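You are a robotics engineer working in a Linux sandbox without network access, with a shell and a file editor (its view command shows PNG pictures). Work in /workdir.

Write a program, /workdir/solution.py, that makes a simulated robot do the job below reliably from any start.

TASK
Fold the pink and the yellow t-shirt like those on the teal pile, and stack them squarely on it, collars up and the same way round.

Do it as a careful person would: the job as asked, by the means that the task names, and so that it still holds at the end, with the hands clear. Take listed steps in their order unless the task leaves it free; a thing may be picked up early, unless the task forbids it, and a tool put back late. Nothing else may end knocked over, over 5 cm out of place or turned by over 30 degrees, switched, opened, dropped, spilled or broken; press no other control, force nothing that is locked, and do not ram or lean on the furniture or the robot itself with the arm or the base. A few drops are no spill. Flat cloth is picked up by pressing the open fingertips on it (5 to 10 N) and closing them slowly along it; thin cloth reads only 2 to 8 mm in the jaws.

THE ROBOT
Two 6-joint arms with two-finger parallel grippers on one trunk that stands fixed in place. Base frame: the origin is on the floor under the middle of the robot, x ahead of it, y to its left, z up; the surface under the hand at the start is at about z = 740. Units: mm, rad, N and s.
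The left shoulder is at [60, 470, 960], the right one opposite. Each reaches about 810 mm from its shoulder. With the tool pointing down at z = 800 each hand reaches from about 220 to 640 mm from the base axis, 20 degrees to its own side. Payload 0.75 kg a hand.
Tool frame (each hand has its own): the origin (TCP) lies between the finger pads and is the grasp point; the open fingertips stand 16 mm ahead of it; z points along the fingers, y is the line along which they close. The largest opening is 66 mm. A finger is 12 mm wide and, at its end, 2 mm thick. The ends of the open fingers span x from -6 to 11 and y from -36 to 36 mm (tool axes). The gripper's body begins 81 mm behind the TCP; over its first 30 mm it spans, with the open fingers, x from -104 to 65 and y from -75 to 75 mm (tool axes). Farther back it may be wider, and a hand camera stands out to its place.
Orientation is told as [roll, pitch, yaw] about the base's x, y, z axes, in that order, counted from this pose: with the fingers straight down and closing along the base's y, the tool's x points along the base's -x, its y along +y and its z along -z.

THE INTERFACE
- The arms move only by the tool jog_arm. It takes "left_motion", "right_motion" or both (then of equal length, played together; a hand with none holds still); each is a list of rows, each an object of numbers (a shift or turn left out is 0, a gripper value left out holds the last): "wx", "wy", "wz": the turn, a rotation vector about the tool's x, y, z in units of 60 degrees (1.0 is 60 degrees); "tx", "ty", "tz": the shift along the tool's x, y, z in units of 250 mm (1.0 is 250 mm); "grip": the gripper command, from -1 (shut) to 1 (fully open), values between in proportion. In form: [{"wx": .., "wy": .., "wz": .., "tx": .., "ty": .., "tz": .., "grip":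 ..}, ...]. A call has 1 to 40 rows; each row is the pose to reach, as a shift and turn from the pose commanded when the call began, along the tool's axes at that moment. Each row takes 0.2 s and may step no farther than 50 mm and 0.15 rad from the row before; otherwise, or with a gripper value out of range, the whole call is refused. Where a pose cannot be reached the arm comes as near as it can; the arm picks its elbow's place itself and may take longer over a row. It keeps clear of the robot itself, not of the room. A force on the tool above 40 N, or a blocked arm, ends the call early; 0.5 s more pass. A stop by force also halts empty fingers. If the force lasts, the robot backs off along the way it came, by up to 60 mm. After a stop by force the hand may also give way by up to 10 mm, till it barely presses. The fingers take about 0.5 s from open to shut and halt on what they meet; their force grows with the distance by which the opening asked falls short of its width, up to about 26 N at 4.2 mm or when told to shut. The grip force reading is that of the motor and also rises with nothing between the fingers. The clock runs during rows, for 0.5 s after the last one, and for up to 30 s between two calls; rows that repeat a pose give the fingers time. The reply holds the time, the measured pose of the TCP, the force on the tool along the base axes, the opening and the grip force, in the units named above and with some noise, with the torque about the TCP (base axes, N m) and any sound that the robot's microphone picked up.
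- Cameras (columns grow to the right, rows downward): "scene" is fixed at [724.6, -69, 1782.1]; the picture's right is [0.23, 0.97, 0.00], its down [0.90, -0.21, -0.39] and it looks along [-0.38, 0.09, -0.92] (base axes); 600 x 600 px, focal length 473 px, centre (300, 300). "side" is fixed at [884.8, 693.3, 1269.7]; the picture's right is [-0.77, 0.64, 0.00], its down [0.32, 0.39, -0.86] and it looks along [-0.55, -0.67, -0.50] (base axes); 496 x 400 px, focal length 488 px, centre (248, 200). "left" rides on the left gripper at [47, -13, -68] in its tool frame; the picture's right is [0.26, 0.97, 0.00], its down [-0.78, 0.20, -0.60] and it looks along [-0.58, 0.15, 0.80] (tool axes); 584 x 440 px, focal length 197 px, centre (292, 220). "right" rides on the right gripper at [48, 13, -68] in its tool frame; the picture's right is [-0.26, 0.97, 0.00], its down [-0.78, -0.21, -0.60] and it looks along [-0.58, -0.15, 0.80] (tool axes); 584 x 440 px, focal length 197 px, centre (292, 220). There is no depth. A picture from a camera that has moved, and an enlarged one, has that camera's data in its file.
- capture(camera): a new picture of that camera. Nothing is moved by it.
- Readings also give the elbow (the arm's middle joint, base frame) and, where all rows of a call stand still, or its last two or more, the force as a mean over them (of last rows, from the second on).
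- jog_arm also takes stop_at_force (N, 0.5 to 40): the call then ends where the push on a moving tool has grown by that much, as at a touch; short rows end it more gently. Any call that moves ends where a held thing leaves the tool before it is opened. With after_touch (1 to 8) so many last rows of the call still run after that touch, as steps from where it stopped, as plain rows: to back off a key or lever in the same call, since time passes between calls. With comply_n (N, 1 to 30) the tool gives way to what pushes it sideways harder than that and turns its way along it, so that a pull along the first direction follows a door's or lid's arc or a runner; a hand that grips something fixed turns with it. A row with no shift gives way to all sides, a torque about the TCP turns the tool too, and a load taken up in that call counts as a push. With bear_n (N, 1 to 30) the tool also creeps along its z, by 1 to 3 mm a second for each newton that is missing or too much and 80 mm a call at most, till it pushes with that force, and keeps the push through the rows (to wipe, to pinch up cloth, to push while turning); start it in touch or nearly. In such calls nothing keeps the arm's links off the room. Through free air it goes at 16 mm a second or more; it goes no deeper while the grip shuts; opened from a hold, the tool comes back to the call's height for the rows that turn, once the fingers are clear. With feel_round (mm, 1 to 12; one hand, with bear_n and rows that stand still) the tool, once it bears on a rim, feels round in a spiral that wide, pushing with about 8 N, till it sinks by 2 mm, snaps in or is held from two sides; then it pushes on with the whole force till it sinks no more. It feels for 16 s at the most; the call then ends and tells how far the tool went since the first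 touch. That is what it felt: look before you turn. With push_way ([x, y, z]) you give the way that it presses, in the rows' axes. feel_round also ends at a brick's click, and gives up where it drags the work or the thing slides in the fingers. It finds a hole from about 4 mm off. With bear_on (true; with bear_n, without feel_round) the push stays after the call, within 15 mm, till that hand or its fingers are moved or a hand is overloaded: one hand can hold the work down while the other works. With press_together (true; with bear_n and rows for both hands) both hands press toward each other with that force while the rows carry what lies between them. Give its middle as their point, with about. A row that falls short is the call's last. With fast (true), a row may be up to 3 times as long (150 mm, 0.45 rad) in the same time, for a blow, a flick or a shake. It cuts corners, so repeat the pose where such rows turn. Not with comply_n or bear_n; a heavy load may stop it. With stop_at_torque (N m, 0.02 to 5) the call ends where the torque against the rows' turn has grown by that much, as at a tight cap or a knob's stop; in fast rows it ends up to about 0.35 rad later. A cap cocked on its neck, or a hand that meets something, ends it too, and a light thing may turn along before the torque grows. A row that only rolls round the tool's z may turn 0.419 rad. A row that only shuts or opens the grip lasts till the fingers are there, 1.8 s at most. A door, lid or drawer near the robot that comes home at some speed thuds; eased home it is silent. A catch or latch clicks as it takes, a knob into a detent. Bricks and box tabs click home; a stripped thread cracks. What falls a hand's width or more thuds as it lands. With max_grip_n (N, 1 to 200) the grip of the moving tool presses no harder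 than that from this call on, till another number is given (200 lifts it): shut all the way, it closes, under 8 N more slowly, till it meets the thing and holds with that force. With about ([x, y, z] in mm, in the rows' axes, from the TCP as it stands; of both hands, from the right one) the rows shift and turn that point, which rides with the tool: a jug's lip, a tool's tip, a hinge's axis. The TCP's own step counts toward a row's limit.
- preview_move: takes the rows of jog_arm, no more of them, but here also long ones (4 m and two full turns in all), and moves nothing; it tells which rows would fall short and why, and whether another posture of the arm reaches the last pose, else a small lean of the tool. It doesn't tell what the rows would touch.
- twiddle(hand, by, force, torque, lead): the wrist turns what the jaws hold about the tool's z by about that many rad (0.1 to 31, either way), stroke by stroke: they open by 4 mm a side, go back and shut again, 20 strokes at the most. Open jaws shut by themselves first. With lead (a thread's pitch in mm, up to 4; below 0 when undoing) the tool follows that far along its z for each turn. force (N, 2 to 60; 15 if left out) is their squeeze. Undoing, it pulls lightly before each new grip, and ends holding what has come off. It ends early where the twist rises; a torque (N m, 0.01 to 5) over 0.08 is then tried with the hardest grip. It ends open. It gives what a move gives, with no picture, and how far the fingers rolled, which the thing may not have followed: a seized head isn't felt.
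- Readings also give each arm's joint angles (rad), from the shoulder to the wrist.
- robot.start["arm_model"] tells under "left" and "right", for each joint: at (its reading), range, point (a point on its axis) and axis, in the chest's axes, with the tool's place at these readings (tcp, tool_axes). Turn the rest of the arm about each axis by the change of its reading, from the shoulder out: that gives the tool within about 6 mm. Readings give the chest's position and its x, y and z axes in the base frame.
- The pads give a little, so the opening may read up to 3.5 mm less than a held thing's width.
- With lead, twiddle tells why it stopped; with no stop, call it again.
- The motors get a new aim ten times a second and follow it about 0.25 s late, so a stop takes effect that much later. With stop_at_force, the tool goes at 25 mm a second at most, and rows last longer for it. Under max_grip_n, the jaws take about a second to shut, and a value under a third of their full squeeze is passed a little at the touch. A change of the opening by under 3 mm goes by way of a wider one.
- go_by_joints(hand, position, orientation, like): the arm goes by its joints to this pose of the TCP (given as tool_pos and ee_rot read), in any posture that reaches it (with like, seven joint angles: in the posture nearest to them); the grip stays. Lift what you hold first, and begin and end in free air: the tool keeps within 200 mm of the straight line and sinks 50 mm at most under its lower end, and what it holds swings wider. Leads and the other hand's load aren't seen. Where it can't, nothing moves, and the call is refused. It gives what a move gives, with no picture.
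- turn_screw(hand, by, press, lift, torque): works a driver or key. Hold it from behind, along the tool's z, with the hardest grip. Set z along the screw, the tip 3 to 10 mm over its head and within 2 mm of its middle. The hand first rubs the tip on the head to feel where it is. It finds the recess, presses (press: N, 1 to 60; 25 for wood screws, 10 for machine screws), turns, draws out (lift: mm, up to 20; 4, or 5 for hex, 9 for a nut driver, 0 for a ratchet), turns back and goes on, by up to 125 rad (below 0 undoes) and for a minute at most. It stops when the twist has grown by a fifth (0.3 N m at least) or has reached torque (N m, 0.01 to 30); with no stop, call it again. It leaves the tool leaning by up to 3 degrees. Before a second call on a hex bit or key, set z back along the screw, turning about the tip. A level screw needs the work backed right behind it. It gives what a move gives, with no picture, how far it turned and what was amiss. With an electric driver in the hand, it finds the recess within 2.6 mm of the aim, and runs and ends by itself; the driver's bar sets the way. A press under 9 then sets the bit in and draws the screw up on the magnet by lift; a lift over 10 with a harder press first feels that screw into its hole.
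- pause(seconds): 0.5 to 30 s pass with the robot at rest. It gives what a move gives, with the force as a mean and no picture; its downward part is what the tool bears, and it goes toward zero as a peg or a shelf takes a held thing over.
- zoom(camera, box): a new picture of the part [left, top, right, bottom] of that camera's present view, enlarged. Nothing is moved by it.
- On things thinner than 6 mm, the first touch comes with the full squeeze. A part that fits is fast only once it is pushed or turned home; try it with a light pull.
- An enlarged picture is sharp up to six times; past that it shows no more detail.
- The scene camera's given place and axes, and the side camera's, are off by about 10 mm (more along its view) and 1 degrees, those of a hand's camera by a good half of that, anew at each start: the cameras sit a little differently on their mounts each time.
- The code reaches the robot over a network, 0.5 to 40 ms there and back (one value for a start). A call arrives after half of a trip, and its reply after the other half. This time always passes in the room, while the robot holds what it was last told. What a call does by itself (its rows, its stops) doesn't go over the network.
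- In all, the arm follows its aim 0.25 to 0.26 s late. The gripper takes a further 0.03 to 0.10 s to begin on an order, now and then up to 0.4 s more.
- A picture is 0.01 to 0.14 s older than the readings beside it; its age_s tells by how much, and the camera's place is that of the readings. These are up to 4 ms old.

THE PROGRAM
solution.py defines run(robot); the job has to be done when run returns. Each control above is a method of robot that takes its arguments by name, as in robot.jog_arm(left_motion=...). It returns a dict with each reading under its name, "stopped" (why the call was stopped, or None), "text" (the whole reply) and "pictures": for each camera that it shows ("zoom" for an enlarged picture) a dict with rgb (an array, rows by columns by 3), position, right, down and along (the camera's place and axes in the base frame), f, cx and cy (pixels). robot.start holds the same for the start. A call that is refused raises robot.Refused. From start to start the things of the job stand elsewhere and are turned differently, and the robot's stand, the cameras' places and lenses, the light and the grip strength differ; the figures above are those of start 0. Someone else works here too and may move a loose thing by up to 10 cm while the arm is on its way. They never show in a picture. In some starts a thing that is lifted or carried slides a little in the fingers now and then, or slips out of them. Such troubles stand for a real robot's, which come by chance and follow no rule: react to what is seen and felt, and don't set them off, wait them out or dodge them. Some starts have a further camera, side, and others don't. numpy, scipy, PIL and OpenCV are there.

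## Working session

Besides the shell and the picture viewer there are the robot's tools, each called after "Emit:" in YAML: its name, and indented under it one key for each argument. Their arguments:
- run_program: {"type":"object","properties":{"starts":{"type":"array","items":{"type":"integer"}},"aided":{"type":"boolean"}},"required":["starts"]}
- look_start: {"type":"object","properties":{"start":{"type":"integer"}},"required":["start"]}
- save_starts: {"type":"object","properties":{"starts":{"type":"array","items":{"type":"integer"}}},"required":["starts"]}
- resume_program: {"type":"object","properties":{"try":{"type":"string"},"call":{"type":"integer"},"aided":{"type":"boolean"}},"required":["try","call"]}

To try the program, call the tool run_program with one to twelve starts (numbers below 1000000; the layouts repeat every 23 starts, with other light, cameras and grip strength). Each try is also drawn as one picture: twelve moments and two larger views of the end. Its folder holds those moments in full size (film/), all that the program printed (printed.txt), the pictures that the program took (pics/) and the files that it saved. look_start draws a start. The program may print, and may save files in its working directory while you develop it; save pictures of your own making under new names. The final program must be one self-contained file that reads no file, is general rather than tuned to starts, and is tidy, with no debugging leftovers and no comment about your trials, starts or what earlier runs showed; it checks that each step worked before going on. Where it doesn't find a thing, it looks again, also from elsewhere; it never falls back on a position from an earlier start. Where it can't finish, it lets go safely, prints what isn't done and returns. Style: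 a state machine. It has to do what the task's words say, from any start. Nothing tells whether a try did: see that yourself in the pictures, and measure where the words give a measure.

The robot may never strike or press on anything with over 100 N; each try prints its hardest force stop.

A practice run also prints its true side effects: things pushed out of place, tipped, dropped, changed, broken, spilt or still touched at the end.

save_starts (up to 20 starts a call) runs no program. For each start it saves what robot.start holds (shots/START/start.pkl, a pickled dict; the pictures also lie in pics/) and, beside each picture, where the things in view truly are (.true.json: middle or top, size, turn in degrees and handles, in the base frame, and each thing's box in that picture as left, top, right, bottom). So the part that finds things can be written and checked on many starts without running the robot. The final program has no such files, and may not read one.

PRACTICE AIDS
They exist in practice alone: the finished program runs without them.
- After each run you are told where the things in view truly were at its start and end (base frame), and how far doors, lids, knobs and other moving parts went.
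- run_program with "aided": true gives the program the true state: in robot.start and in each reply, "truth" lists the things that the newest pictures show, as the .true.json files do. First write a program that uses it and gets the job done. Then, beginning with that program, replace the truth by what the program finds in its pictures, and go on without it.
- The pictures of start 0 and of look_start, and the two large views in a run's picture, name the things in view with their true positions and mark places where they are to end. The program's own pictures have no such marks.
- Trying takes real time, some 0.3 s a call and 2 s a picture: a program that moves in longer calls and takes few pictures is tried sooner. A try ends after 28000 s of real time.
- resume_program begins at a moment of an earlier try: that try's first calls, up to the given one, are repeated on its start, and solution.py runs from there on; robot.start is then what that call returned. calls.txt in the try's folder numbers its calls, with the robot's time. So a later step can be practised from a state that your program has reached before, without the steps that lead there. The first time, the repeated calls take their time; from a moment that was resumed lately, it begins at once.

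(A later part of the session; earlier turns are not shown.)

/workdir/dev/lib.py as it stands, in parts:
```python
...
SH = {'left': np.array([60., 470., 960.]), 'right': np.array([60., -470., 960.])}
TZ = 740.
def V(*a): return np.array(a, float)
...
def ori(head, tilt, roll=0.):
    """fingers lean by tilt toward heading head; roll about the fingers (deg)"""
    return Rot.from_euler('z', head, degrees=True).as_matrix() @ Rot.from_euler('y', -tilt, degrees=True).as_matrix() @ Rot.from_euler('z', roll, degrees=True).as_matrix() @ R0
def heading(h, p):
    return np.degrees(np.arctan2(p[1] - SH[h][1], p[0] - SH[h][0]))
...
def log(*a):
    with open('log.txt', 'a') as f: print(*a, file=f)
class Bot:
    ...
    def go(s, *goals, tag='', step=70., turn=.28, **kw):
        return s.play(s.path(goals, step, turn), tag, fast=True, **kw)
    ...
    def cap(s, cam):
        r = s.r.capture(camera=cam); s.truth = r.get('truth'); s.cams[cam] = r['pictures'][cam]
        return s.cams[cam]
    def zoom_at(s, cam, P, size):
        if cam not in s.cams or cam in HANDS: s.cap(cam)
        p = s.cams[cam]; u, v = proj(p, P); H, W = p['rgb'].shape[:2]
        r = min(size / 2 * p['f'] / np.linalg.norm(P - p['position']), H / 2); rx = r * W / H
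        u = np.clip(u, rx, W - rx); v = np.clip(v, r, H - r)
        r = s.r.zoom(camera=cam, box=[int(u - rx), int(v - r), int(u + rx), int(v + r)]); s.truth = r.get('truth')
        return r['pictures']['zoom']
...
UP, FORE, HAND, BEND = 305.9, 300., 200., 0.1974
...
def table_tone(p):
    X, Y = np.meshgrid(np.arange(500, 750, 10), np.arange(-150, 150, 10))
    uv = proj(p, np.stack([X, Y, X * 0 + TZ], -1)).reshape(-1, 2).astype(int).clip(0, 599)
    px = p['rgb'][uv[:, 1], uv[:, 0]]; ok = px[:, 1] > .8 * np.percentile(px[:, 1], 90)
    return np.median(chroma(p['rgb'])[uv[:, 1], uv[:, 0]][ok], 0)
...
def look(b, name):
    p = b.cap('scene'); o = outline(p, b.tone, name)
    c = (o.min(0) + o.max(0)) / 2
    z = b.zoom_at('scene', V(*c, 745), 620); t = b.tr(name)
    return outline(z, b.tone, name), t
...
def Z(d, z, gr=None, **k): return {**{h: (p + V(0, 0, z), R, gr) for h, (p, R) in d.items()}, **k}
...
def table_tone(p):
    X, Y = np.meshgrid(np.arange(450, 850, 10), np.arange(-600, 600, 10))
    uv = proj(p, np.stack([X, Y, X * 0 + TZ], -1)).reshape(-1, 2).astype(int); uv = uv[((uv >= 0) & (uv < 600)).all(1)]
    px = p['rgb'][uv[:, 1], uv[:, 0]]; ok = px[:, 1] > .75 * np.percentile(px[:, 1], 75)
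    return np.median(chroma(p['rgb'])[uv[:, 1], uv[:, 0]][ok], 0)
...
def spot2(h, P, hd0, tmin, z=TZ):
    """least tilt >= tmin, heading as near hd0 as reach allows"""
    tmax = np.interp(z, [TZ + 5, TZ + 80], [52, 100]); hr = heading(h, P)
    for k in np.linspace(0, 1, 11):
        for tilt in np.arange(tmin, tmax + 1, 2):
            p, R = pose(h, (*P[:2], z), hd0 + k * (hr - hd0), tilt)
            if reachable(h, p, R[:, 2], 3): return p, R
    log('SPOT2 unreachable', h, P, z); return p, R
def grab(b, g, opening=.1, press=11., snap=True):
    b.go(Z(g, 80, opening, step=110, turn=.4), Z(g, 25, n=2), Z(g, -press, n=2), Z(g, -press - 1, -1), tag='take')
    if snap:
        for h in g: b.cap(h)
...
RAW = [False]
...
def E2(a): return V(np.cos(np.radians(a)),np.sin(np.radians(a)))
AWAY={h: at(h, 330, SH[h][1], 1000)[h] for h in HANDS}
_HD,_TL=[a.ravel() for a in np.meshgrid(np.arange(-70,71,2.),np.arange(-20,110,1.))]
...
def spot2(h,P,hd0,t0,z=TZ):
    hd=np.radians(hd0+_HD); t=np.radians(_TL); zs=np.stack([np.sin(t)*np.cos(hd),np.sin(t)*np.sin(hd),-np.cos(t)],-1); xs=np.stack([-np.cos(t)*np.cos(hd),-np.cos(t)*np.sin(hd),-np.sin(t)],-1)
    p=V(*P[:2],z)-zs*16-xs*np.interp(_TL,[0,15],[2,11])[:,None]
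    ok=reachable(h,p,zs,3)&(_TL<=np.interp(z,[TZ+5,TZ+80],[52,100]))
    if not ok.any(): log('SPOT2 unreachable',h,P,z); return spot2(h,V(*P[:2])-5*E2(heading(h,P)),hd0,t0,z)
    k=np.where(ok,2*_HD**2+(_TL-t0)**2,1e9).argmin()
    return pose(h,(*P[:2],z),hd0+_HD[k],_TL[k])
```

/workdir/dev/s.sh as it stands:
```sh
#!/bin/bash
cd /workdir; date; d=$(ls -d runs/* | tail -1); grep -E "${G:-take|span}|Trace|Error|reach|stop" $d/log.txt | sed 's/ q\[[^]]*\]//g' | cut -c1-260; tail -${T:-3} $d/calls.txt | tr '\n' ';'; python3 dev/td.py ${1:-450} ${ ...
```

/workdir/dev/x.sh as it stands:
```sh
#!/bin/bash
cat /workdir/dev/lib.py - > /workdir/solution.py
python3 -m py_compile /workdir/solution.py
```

View /workdir/view/t.png

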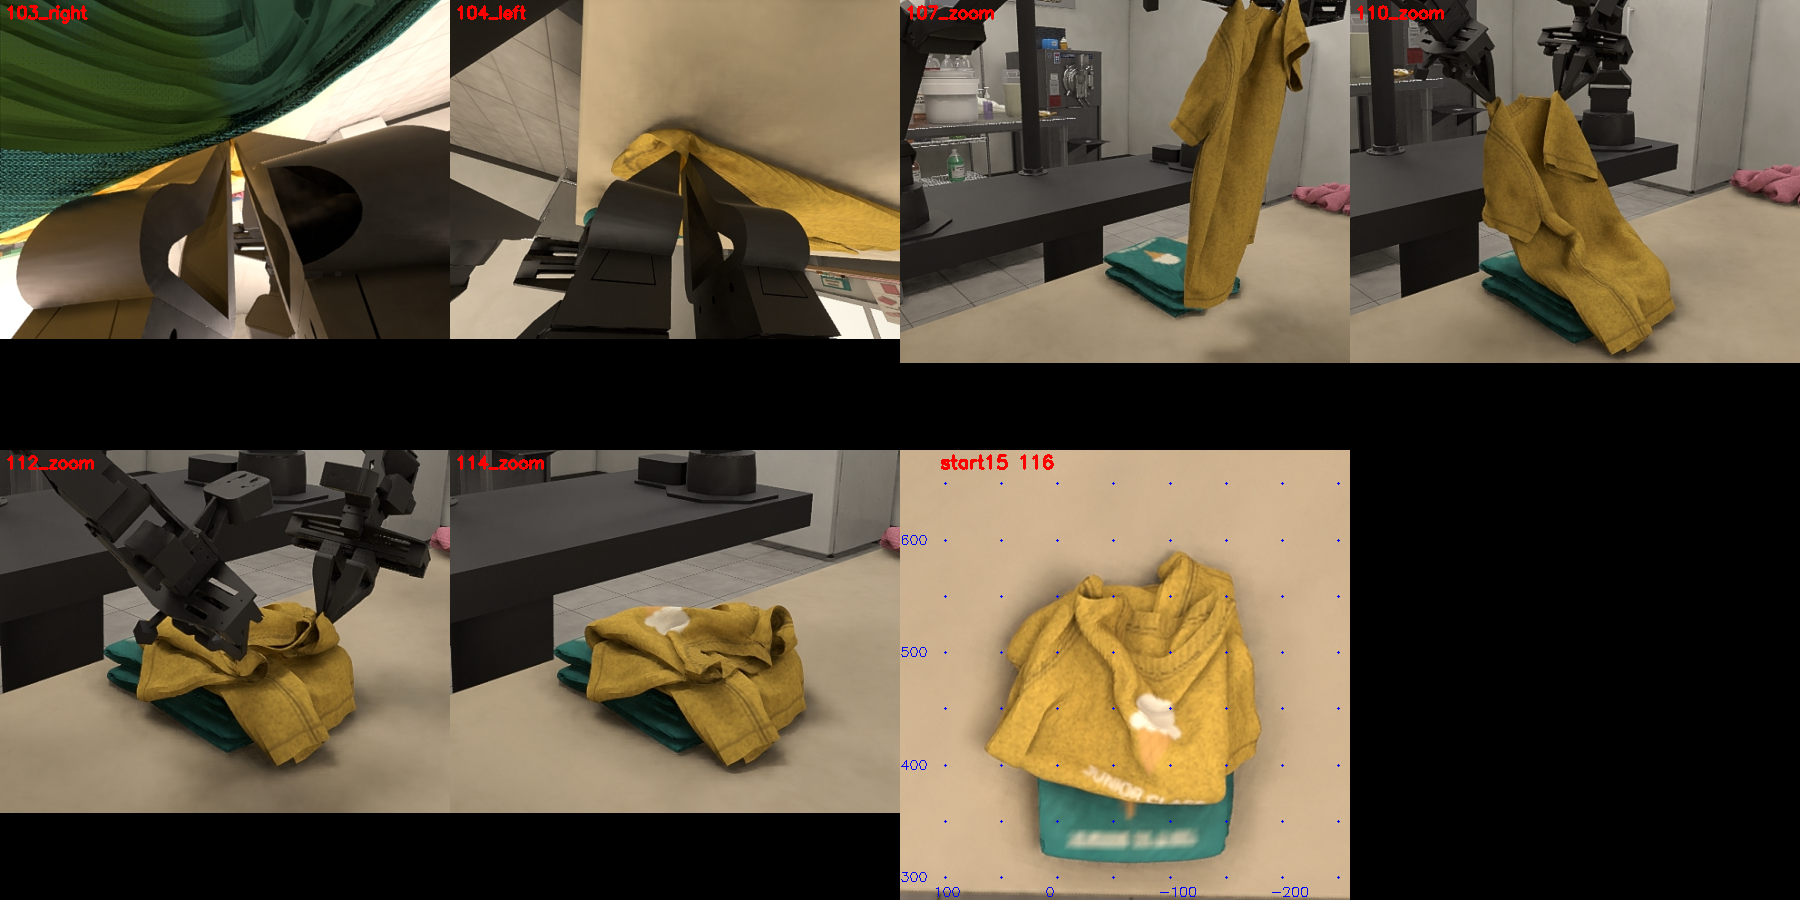

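```bash
cd /workdir && cat >> dev/lib.py <<'E'
SIDE={'left':1,'right':-1}
def reach3(h,p,z,slack=3.):
    w = np.asarray(p, float) - z * HAND - SH[h]
    r = np.hypot(w[..., 0], w[..., 1]) + slack; d = np.hypot(r, w[..., 2]); aim = np.arctan2(r, w[..., 2])
    q2 = aim - np.arccos(np.clip((UP**2 + d * d - FORE**2) / (2 * UP * d), -1, 1)) - BEND
    fa = aim + np.arccos(np.clip((FORE**2 + d * d - UP**2) / (2 * FORE * d), -1, 1))
    zr = (z[..., 0] * w[..., 0] + z[..., 1] * w[..., 1]) / r; zl = SIDE[h]*(z[..., 0] * w[..., 1] - z[..., 1] * w[..., 0]) / r
    bend=zr * np.cos(fa) - z[..., 2] * np.sin(fa)
    return (d < 597) & (q2 < 1.2) & ((bend > .17)|(zl>.3))
def spot3(h,P,hd0,t0,roll=0):
    hd=np.radians(hd0+_HD); t=np.radians(_TL); zs=np.stack([np.sin(t)*np.cos(hd),np.sin(t)*np.sin(hd),-np.cos(t)],-1)
    ok=reach3(h,V(*P)-zs*14,zs)&(_TL<=np.interp(P[2],[TZ+5,TZ+80],[52,105]))
    if not ok.any(): log('SPOT3 unreachable',h,P); return spot3(h,V(*P)-5*V(*E2(heading(h,P)),0),hd0,t0,roll)
    k=np.where(ok,2*_HD**2+(_TL-t0)**2,1e9).argmin()
    return V(*P)-zs[k]*14, ori(hd0+_HD[k],_TL[k],roll)
E
cat > dev/e_u.py <<'E'
@guard
def run(robot):
    b=Bot(robot); b.tone=table_tone(b.cap('scene')); name='yellow'
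    A={'left':V(366,201),'right':V(368,61)}
    grab(b,{'right':spot2('right',A['right']-5*E2(60),85,46),'left':spot2('left',A['left']-4*E2(-45),-75,35)},.3,snap=False); RAW[0]=True
    w=73
    P=lambda x,y,z,t,r,g=None,w=w,**k:{'right':(*spot3('right',(x,y-w,TZ+z),80,t,-r),g),'left':(*spot3('left',(x,y+w,TZ+z),-80,t,r),g),'step':60,**k}
    cx,cy,H=445,-82,42
    b.go(P(365,128,50,45,15),P(420,125,250,75,70),P(490,110,400,85,90),P(520,50,H+420,85,90),P(cx+70,cy,H+420,85,90),P(cx+40,cy,H+385,85,90),P(cx-100,cy,H+245,80,80),tag='take'); b.zoom_at('side',V(440,cy,900),500)
    b.go(P(cx-100,cy,H+190,80,90),P(cx-25,cy,H+165,75,115),P(cx+40,cy,H+100,75,135),P(cx+65,cy,H+45,70,145),tag='take'); b.zoom_at('side',V(440,cy,800),400)
    b.go(P(cx+65,cy,H+45,70,145,-.3),P(cx+65,cy,H+60,70,145,w=w+50,step=25),P(cx+50,cy,H+160,60,90,w=w+110),P(cx,cy,H+220,20,0,w=w+200),tag='take'); RAW[0]=False; b.go(AWAY)
    b.zoom_at('side',V(440,cy,800),400); look(b,name)
E
dev/x.sh < dev/e_u.py
```

```text
(no output)
```

Emit:
resume_program:
  try: "042_start15"
  call: 68

```text
start 15: the program ran to its end; ended at 143 s after 12 calls; force stops 0; side effects: shirt pile was pushed out of place; picture: runs/044_start15/film.png
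truly, at the start (base frame, mm): pink t-shirt middle [441.0, 371.0, 766.0], its own corners (two of the hem, then the upper outer ends) [[460.0, 367.0, 741.0], [418.0, 419.0, 741.0], [392.0, 452.0, 745.0], [516.0, 306.0, 741.0]], the middle of its top edge [426.0, 485.0, 741.0], 24% lying open; yellow t-shirt middle [434.0, -359.0, 766.0], its own corners (two of the hem, then the upper outer ends) [[421.0, -346.0, 741.0], [427.0, -413.0, 741.0], [432.0, -454.0, 745.0], [406.0, -264.0, 741.0]], the middle of its top edge [386.0, -463.0, 741.0], 24% lying open
truly, at the end (base frame, mm): pink t-shirt middle [403.0, 696.0, 762.0], its own corners (two of the hem, then the upper outer ends) [[432.0, 705.0, 742.0], [382.0, 677.0, 741.0], [350.0, 711.0, 747.0], [485.0, 627.0, 741.0]], the middle of its top edge [399.0, 732.0, 743.0], 21% lying open; yellow t-shirt middle [447.0, -78.0, 793.0], its own corners (two of the hem, then the upper outer ends) [[526.0, -13.0, 783.0], [494.0, -197.0, 745.0], [469.0, -186.0, 781.0], [501.0, 17.0, 793.0]], the middle of its top edge [555.0, -111.0, 763.0], 36% lying open
```

```bash
cd /workdir && T=7 Z=790 SIZE=400 dev/s.sh 450 4; grep -o 'q\[[^]]*\]' runs/044*/log.txt | tr '\n' ' '
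```

```text
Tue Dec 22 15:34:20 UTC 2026
[9|130.7] take(10) l:[369.1 196.2 758.9] e[ 5.3 -4.8 11.7] a1.8 F[-3.4  3.7 13.5] w3.9 r:[367.7  59.7 759.4] e[ 2.4  5.6 12.1] a1.3 F[-5.2 -6.3  8.4] w2.8  
[29|135.1] take(19) l:[ 344.9    2.  1022.7] e[ 2.3 -2.6 -6.7] a1.0 F[ 8.6 -7.8 -2.5] w3.3 r:[ 344.3 -168.7 1031.4] e[ 1.7 -0.1  2. ] a0.5 F[ 9.7  2.6 -2.2] w2.6  
[41|137.0] take(6) l:[503.7   1.6 831.4] e[-4.  -2.4 -0.4] a0.4 F[-10.5   7.3   3.2] w2.9 r:[ 502.5 -162.8  837.5] e[-5.2  5.2  5.7] a0.7 F[-9.9 -1.6  3.3] w2.6  
[52|140.9] take(15) l:[ 447.5  196.7 1008.8] e[ 3.3  1.  -6.4] a1.2 F[ 9.5 -4.4 -0.5] w23.2 r:[ 445.6 -361.5 1011.7] e[ 1.4 -1.8 -3.5] a1.5 F[10.9  1.   2. ] w22.7  
74 137.0 s jog_arm;75 137.0 s zoom;76 140.9 s jog_arm;77 142.6 s jog_arm;78 142.7 s zoom;79 142.7 s capture;80 142.8 s zoom;q[0.017, 1.353, -0.007] q[0.017, 1.339, -0.003] q[1.049, 0.367, -1.724] q[1.094, 0.403, -1.496] q[2.129, 0.677, -0.972] q[1.834, 1.026, -0.904] q[1.813, 0.766, 0.286] q[1.723, 1.028, 0.079] q[0.29, 1.244, -0.946] q[0.368, 1.309, -1.367] q[0.017, 1.351, -0.016] q[0.023, 1.346, -0.028] 
```

View /workdir/view/t.png

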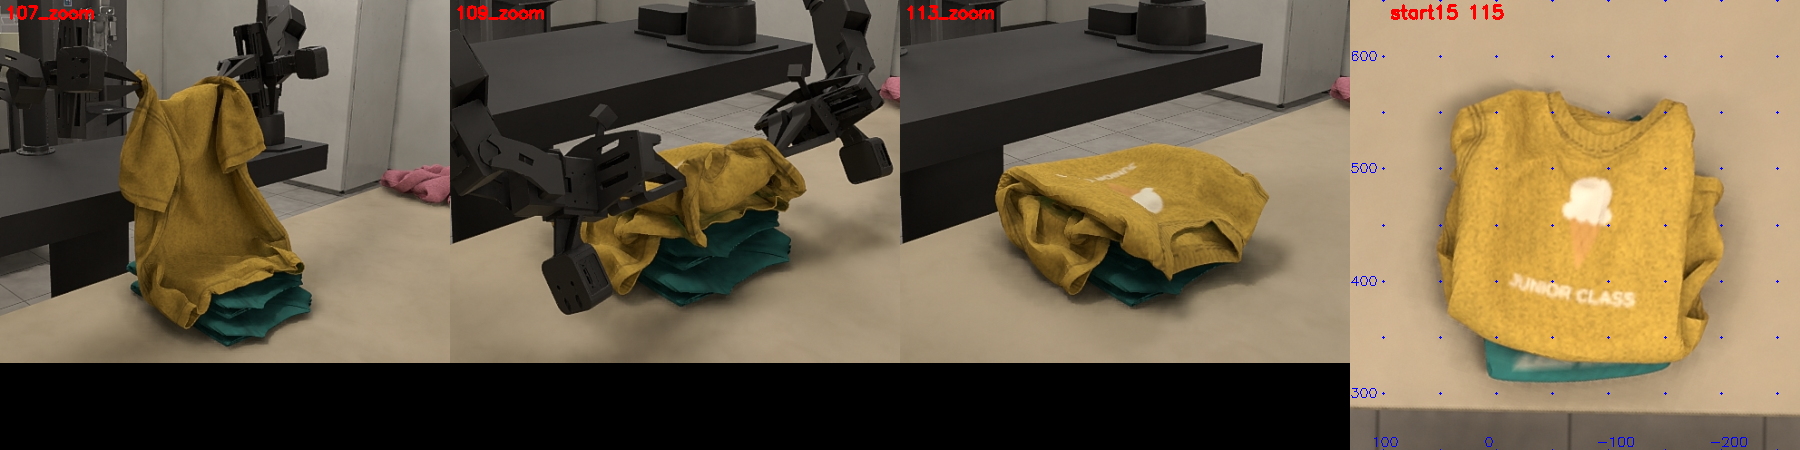

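```bash
cd /workdir; dev/x.sh <<'E'
@guard
def run(robot):
    b=Bot(robot); h='right'
    for P,op,press,n in (((500,-55),1,20,1),((500,-55),1,20,3),((495,-55),.4,30,1)):
        g={h:spot2(h,P,30,15)}
        b.go(Z(g, 60, op, step=110, turn=.4), Z(g, 25), Z(g, -press, n=2), *[Z(g, -press - 1-i%2, float(v)) for i,v in enumerate(np.linspace(op,-1,2*n-1+1)[1:])], tag='take')
        b.go(Z(g,70,step=35),tag='take'); b.zoom_at('side',V(470,-20,790),300)
        b.go(Z(g,10),Z(g,10,1))
    b.go(Z(g,110)); b.zoom_at('side',V(470,-20,790),300)
E
```

```text
(no output)
```

Emit:
resume_program:
  try: "025_start15"
  call: 63

```text
start 15: the program ran to its end; ended at 130 s after 15 calls; force stops 0; side effects: none; picture: runs/045_start15/film.png
truly, at the start (base frame, mm): pink t-shirt middle [441.0, 371.0, 766.0], its own corners (two of the hem, then the upper outer ends) [[460.0, 367.0, 741.0], [418.0, 419.0, 741.0], [392.0, 452.0, 745.0], [516.0, 306.0, 741.0]], the middle of its top edge [426.0, 485.0, 741.0], 24% lying open; yellow t-shirt middle [434.0, -359.0, 766.0], its own corners (two of the hem, then the upper outer ends) [[421.0, -346.0, 741.0], [427.0, -413.0, 741.0], [432.0, -454.0, 745.0], [406.0, -264.0, 741.0]], the middle of its top edge [386.0, -463.0, 741.0], 24% lying open
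truly, at the end (base frame, mm): pink t-shirt middle [441.0, 371.0, 766.0], its own corners (two of the hem, then the upper outer ends) [[460.0, 367.0, 741.0], [418.0, 419.0, 741.0], [392.0, 452.0, 745.0], [516.0, 306.0, 741.0]], the middle of its top edge [426.0, 485.0, 741.0], 24% lying open; yellow t-shirt middle [464.0, -40.0, 756.0], its own corners (two of the hem, then the upper outer ends) [[417.0, -115.0, 758.0], [513.0, -109.0, 802.0], [483.0, -56.0, 753.0], [486.0, -66.0, 745.0]], the middle of its top edge [443.0, -116.0, 742.0], 22% lying open; folded teal t-shirt middle [695.0, -445.0, 771.0], turned -89.0 degrees; folded teal t-shirt middle [705.0, -441.0, 750.0], turned -91.0 degrees
```

```bash
cd /workdir && dev/s.sh 450 4
```

```text
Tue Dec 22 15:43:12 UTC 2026
[8|116.4] take(9) r:[507.5 -32.5 763.9] e[ 1.9 19.3 26.6] a3.5 F[-3.8 -2.8 13.5] w21.8  
[14|117.5] take(3) r:[499.5 -52.3 810.8] e[ -6.1  -0.5 -17.5] a2.0 F[-1.8 -0.1 -5.9] w7.0  
[34|121.8] take(9) r:[507.4 -31.1 766.6] e[ 1.8 20.7 29.3] a3.6 F[-4.5 -1.2 16. ] w10.2  
[40|122.9] take(3) r:[499.1 -52.4 810. ] e[ -6.5  -0.6 -18.3] a2.0 F[-1.2  0.7 -6. ] w9.9  
[55|126.5] take(5) r:[510.  -32.6 766.8] e[ 9.4 19.2 39.5] a4.5 F[-9.  -8.3 20.9] w9.1  
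[61|127.6] take(3) r:[494.  -52.7 811.7] e[ -6.6  -0.9 -16.6] a1.6 F[-1.8 -0.5 -5.3] w8.0  
76 129.1 s jog_arm;77 130.0 s jog_arm;78 130.1 s zoom;
```

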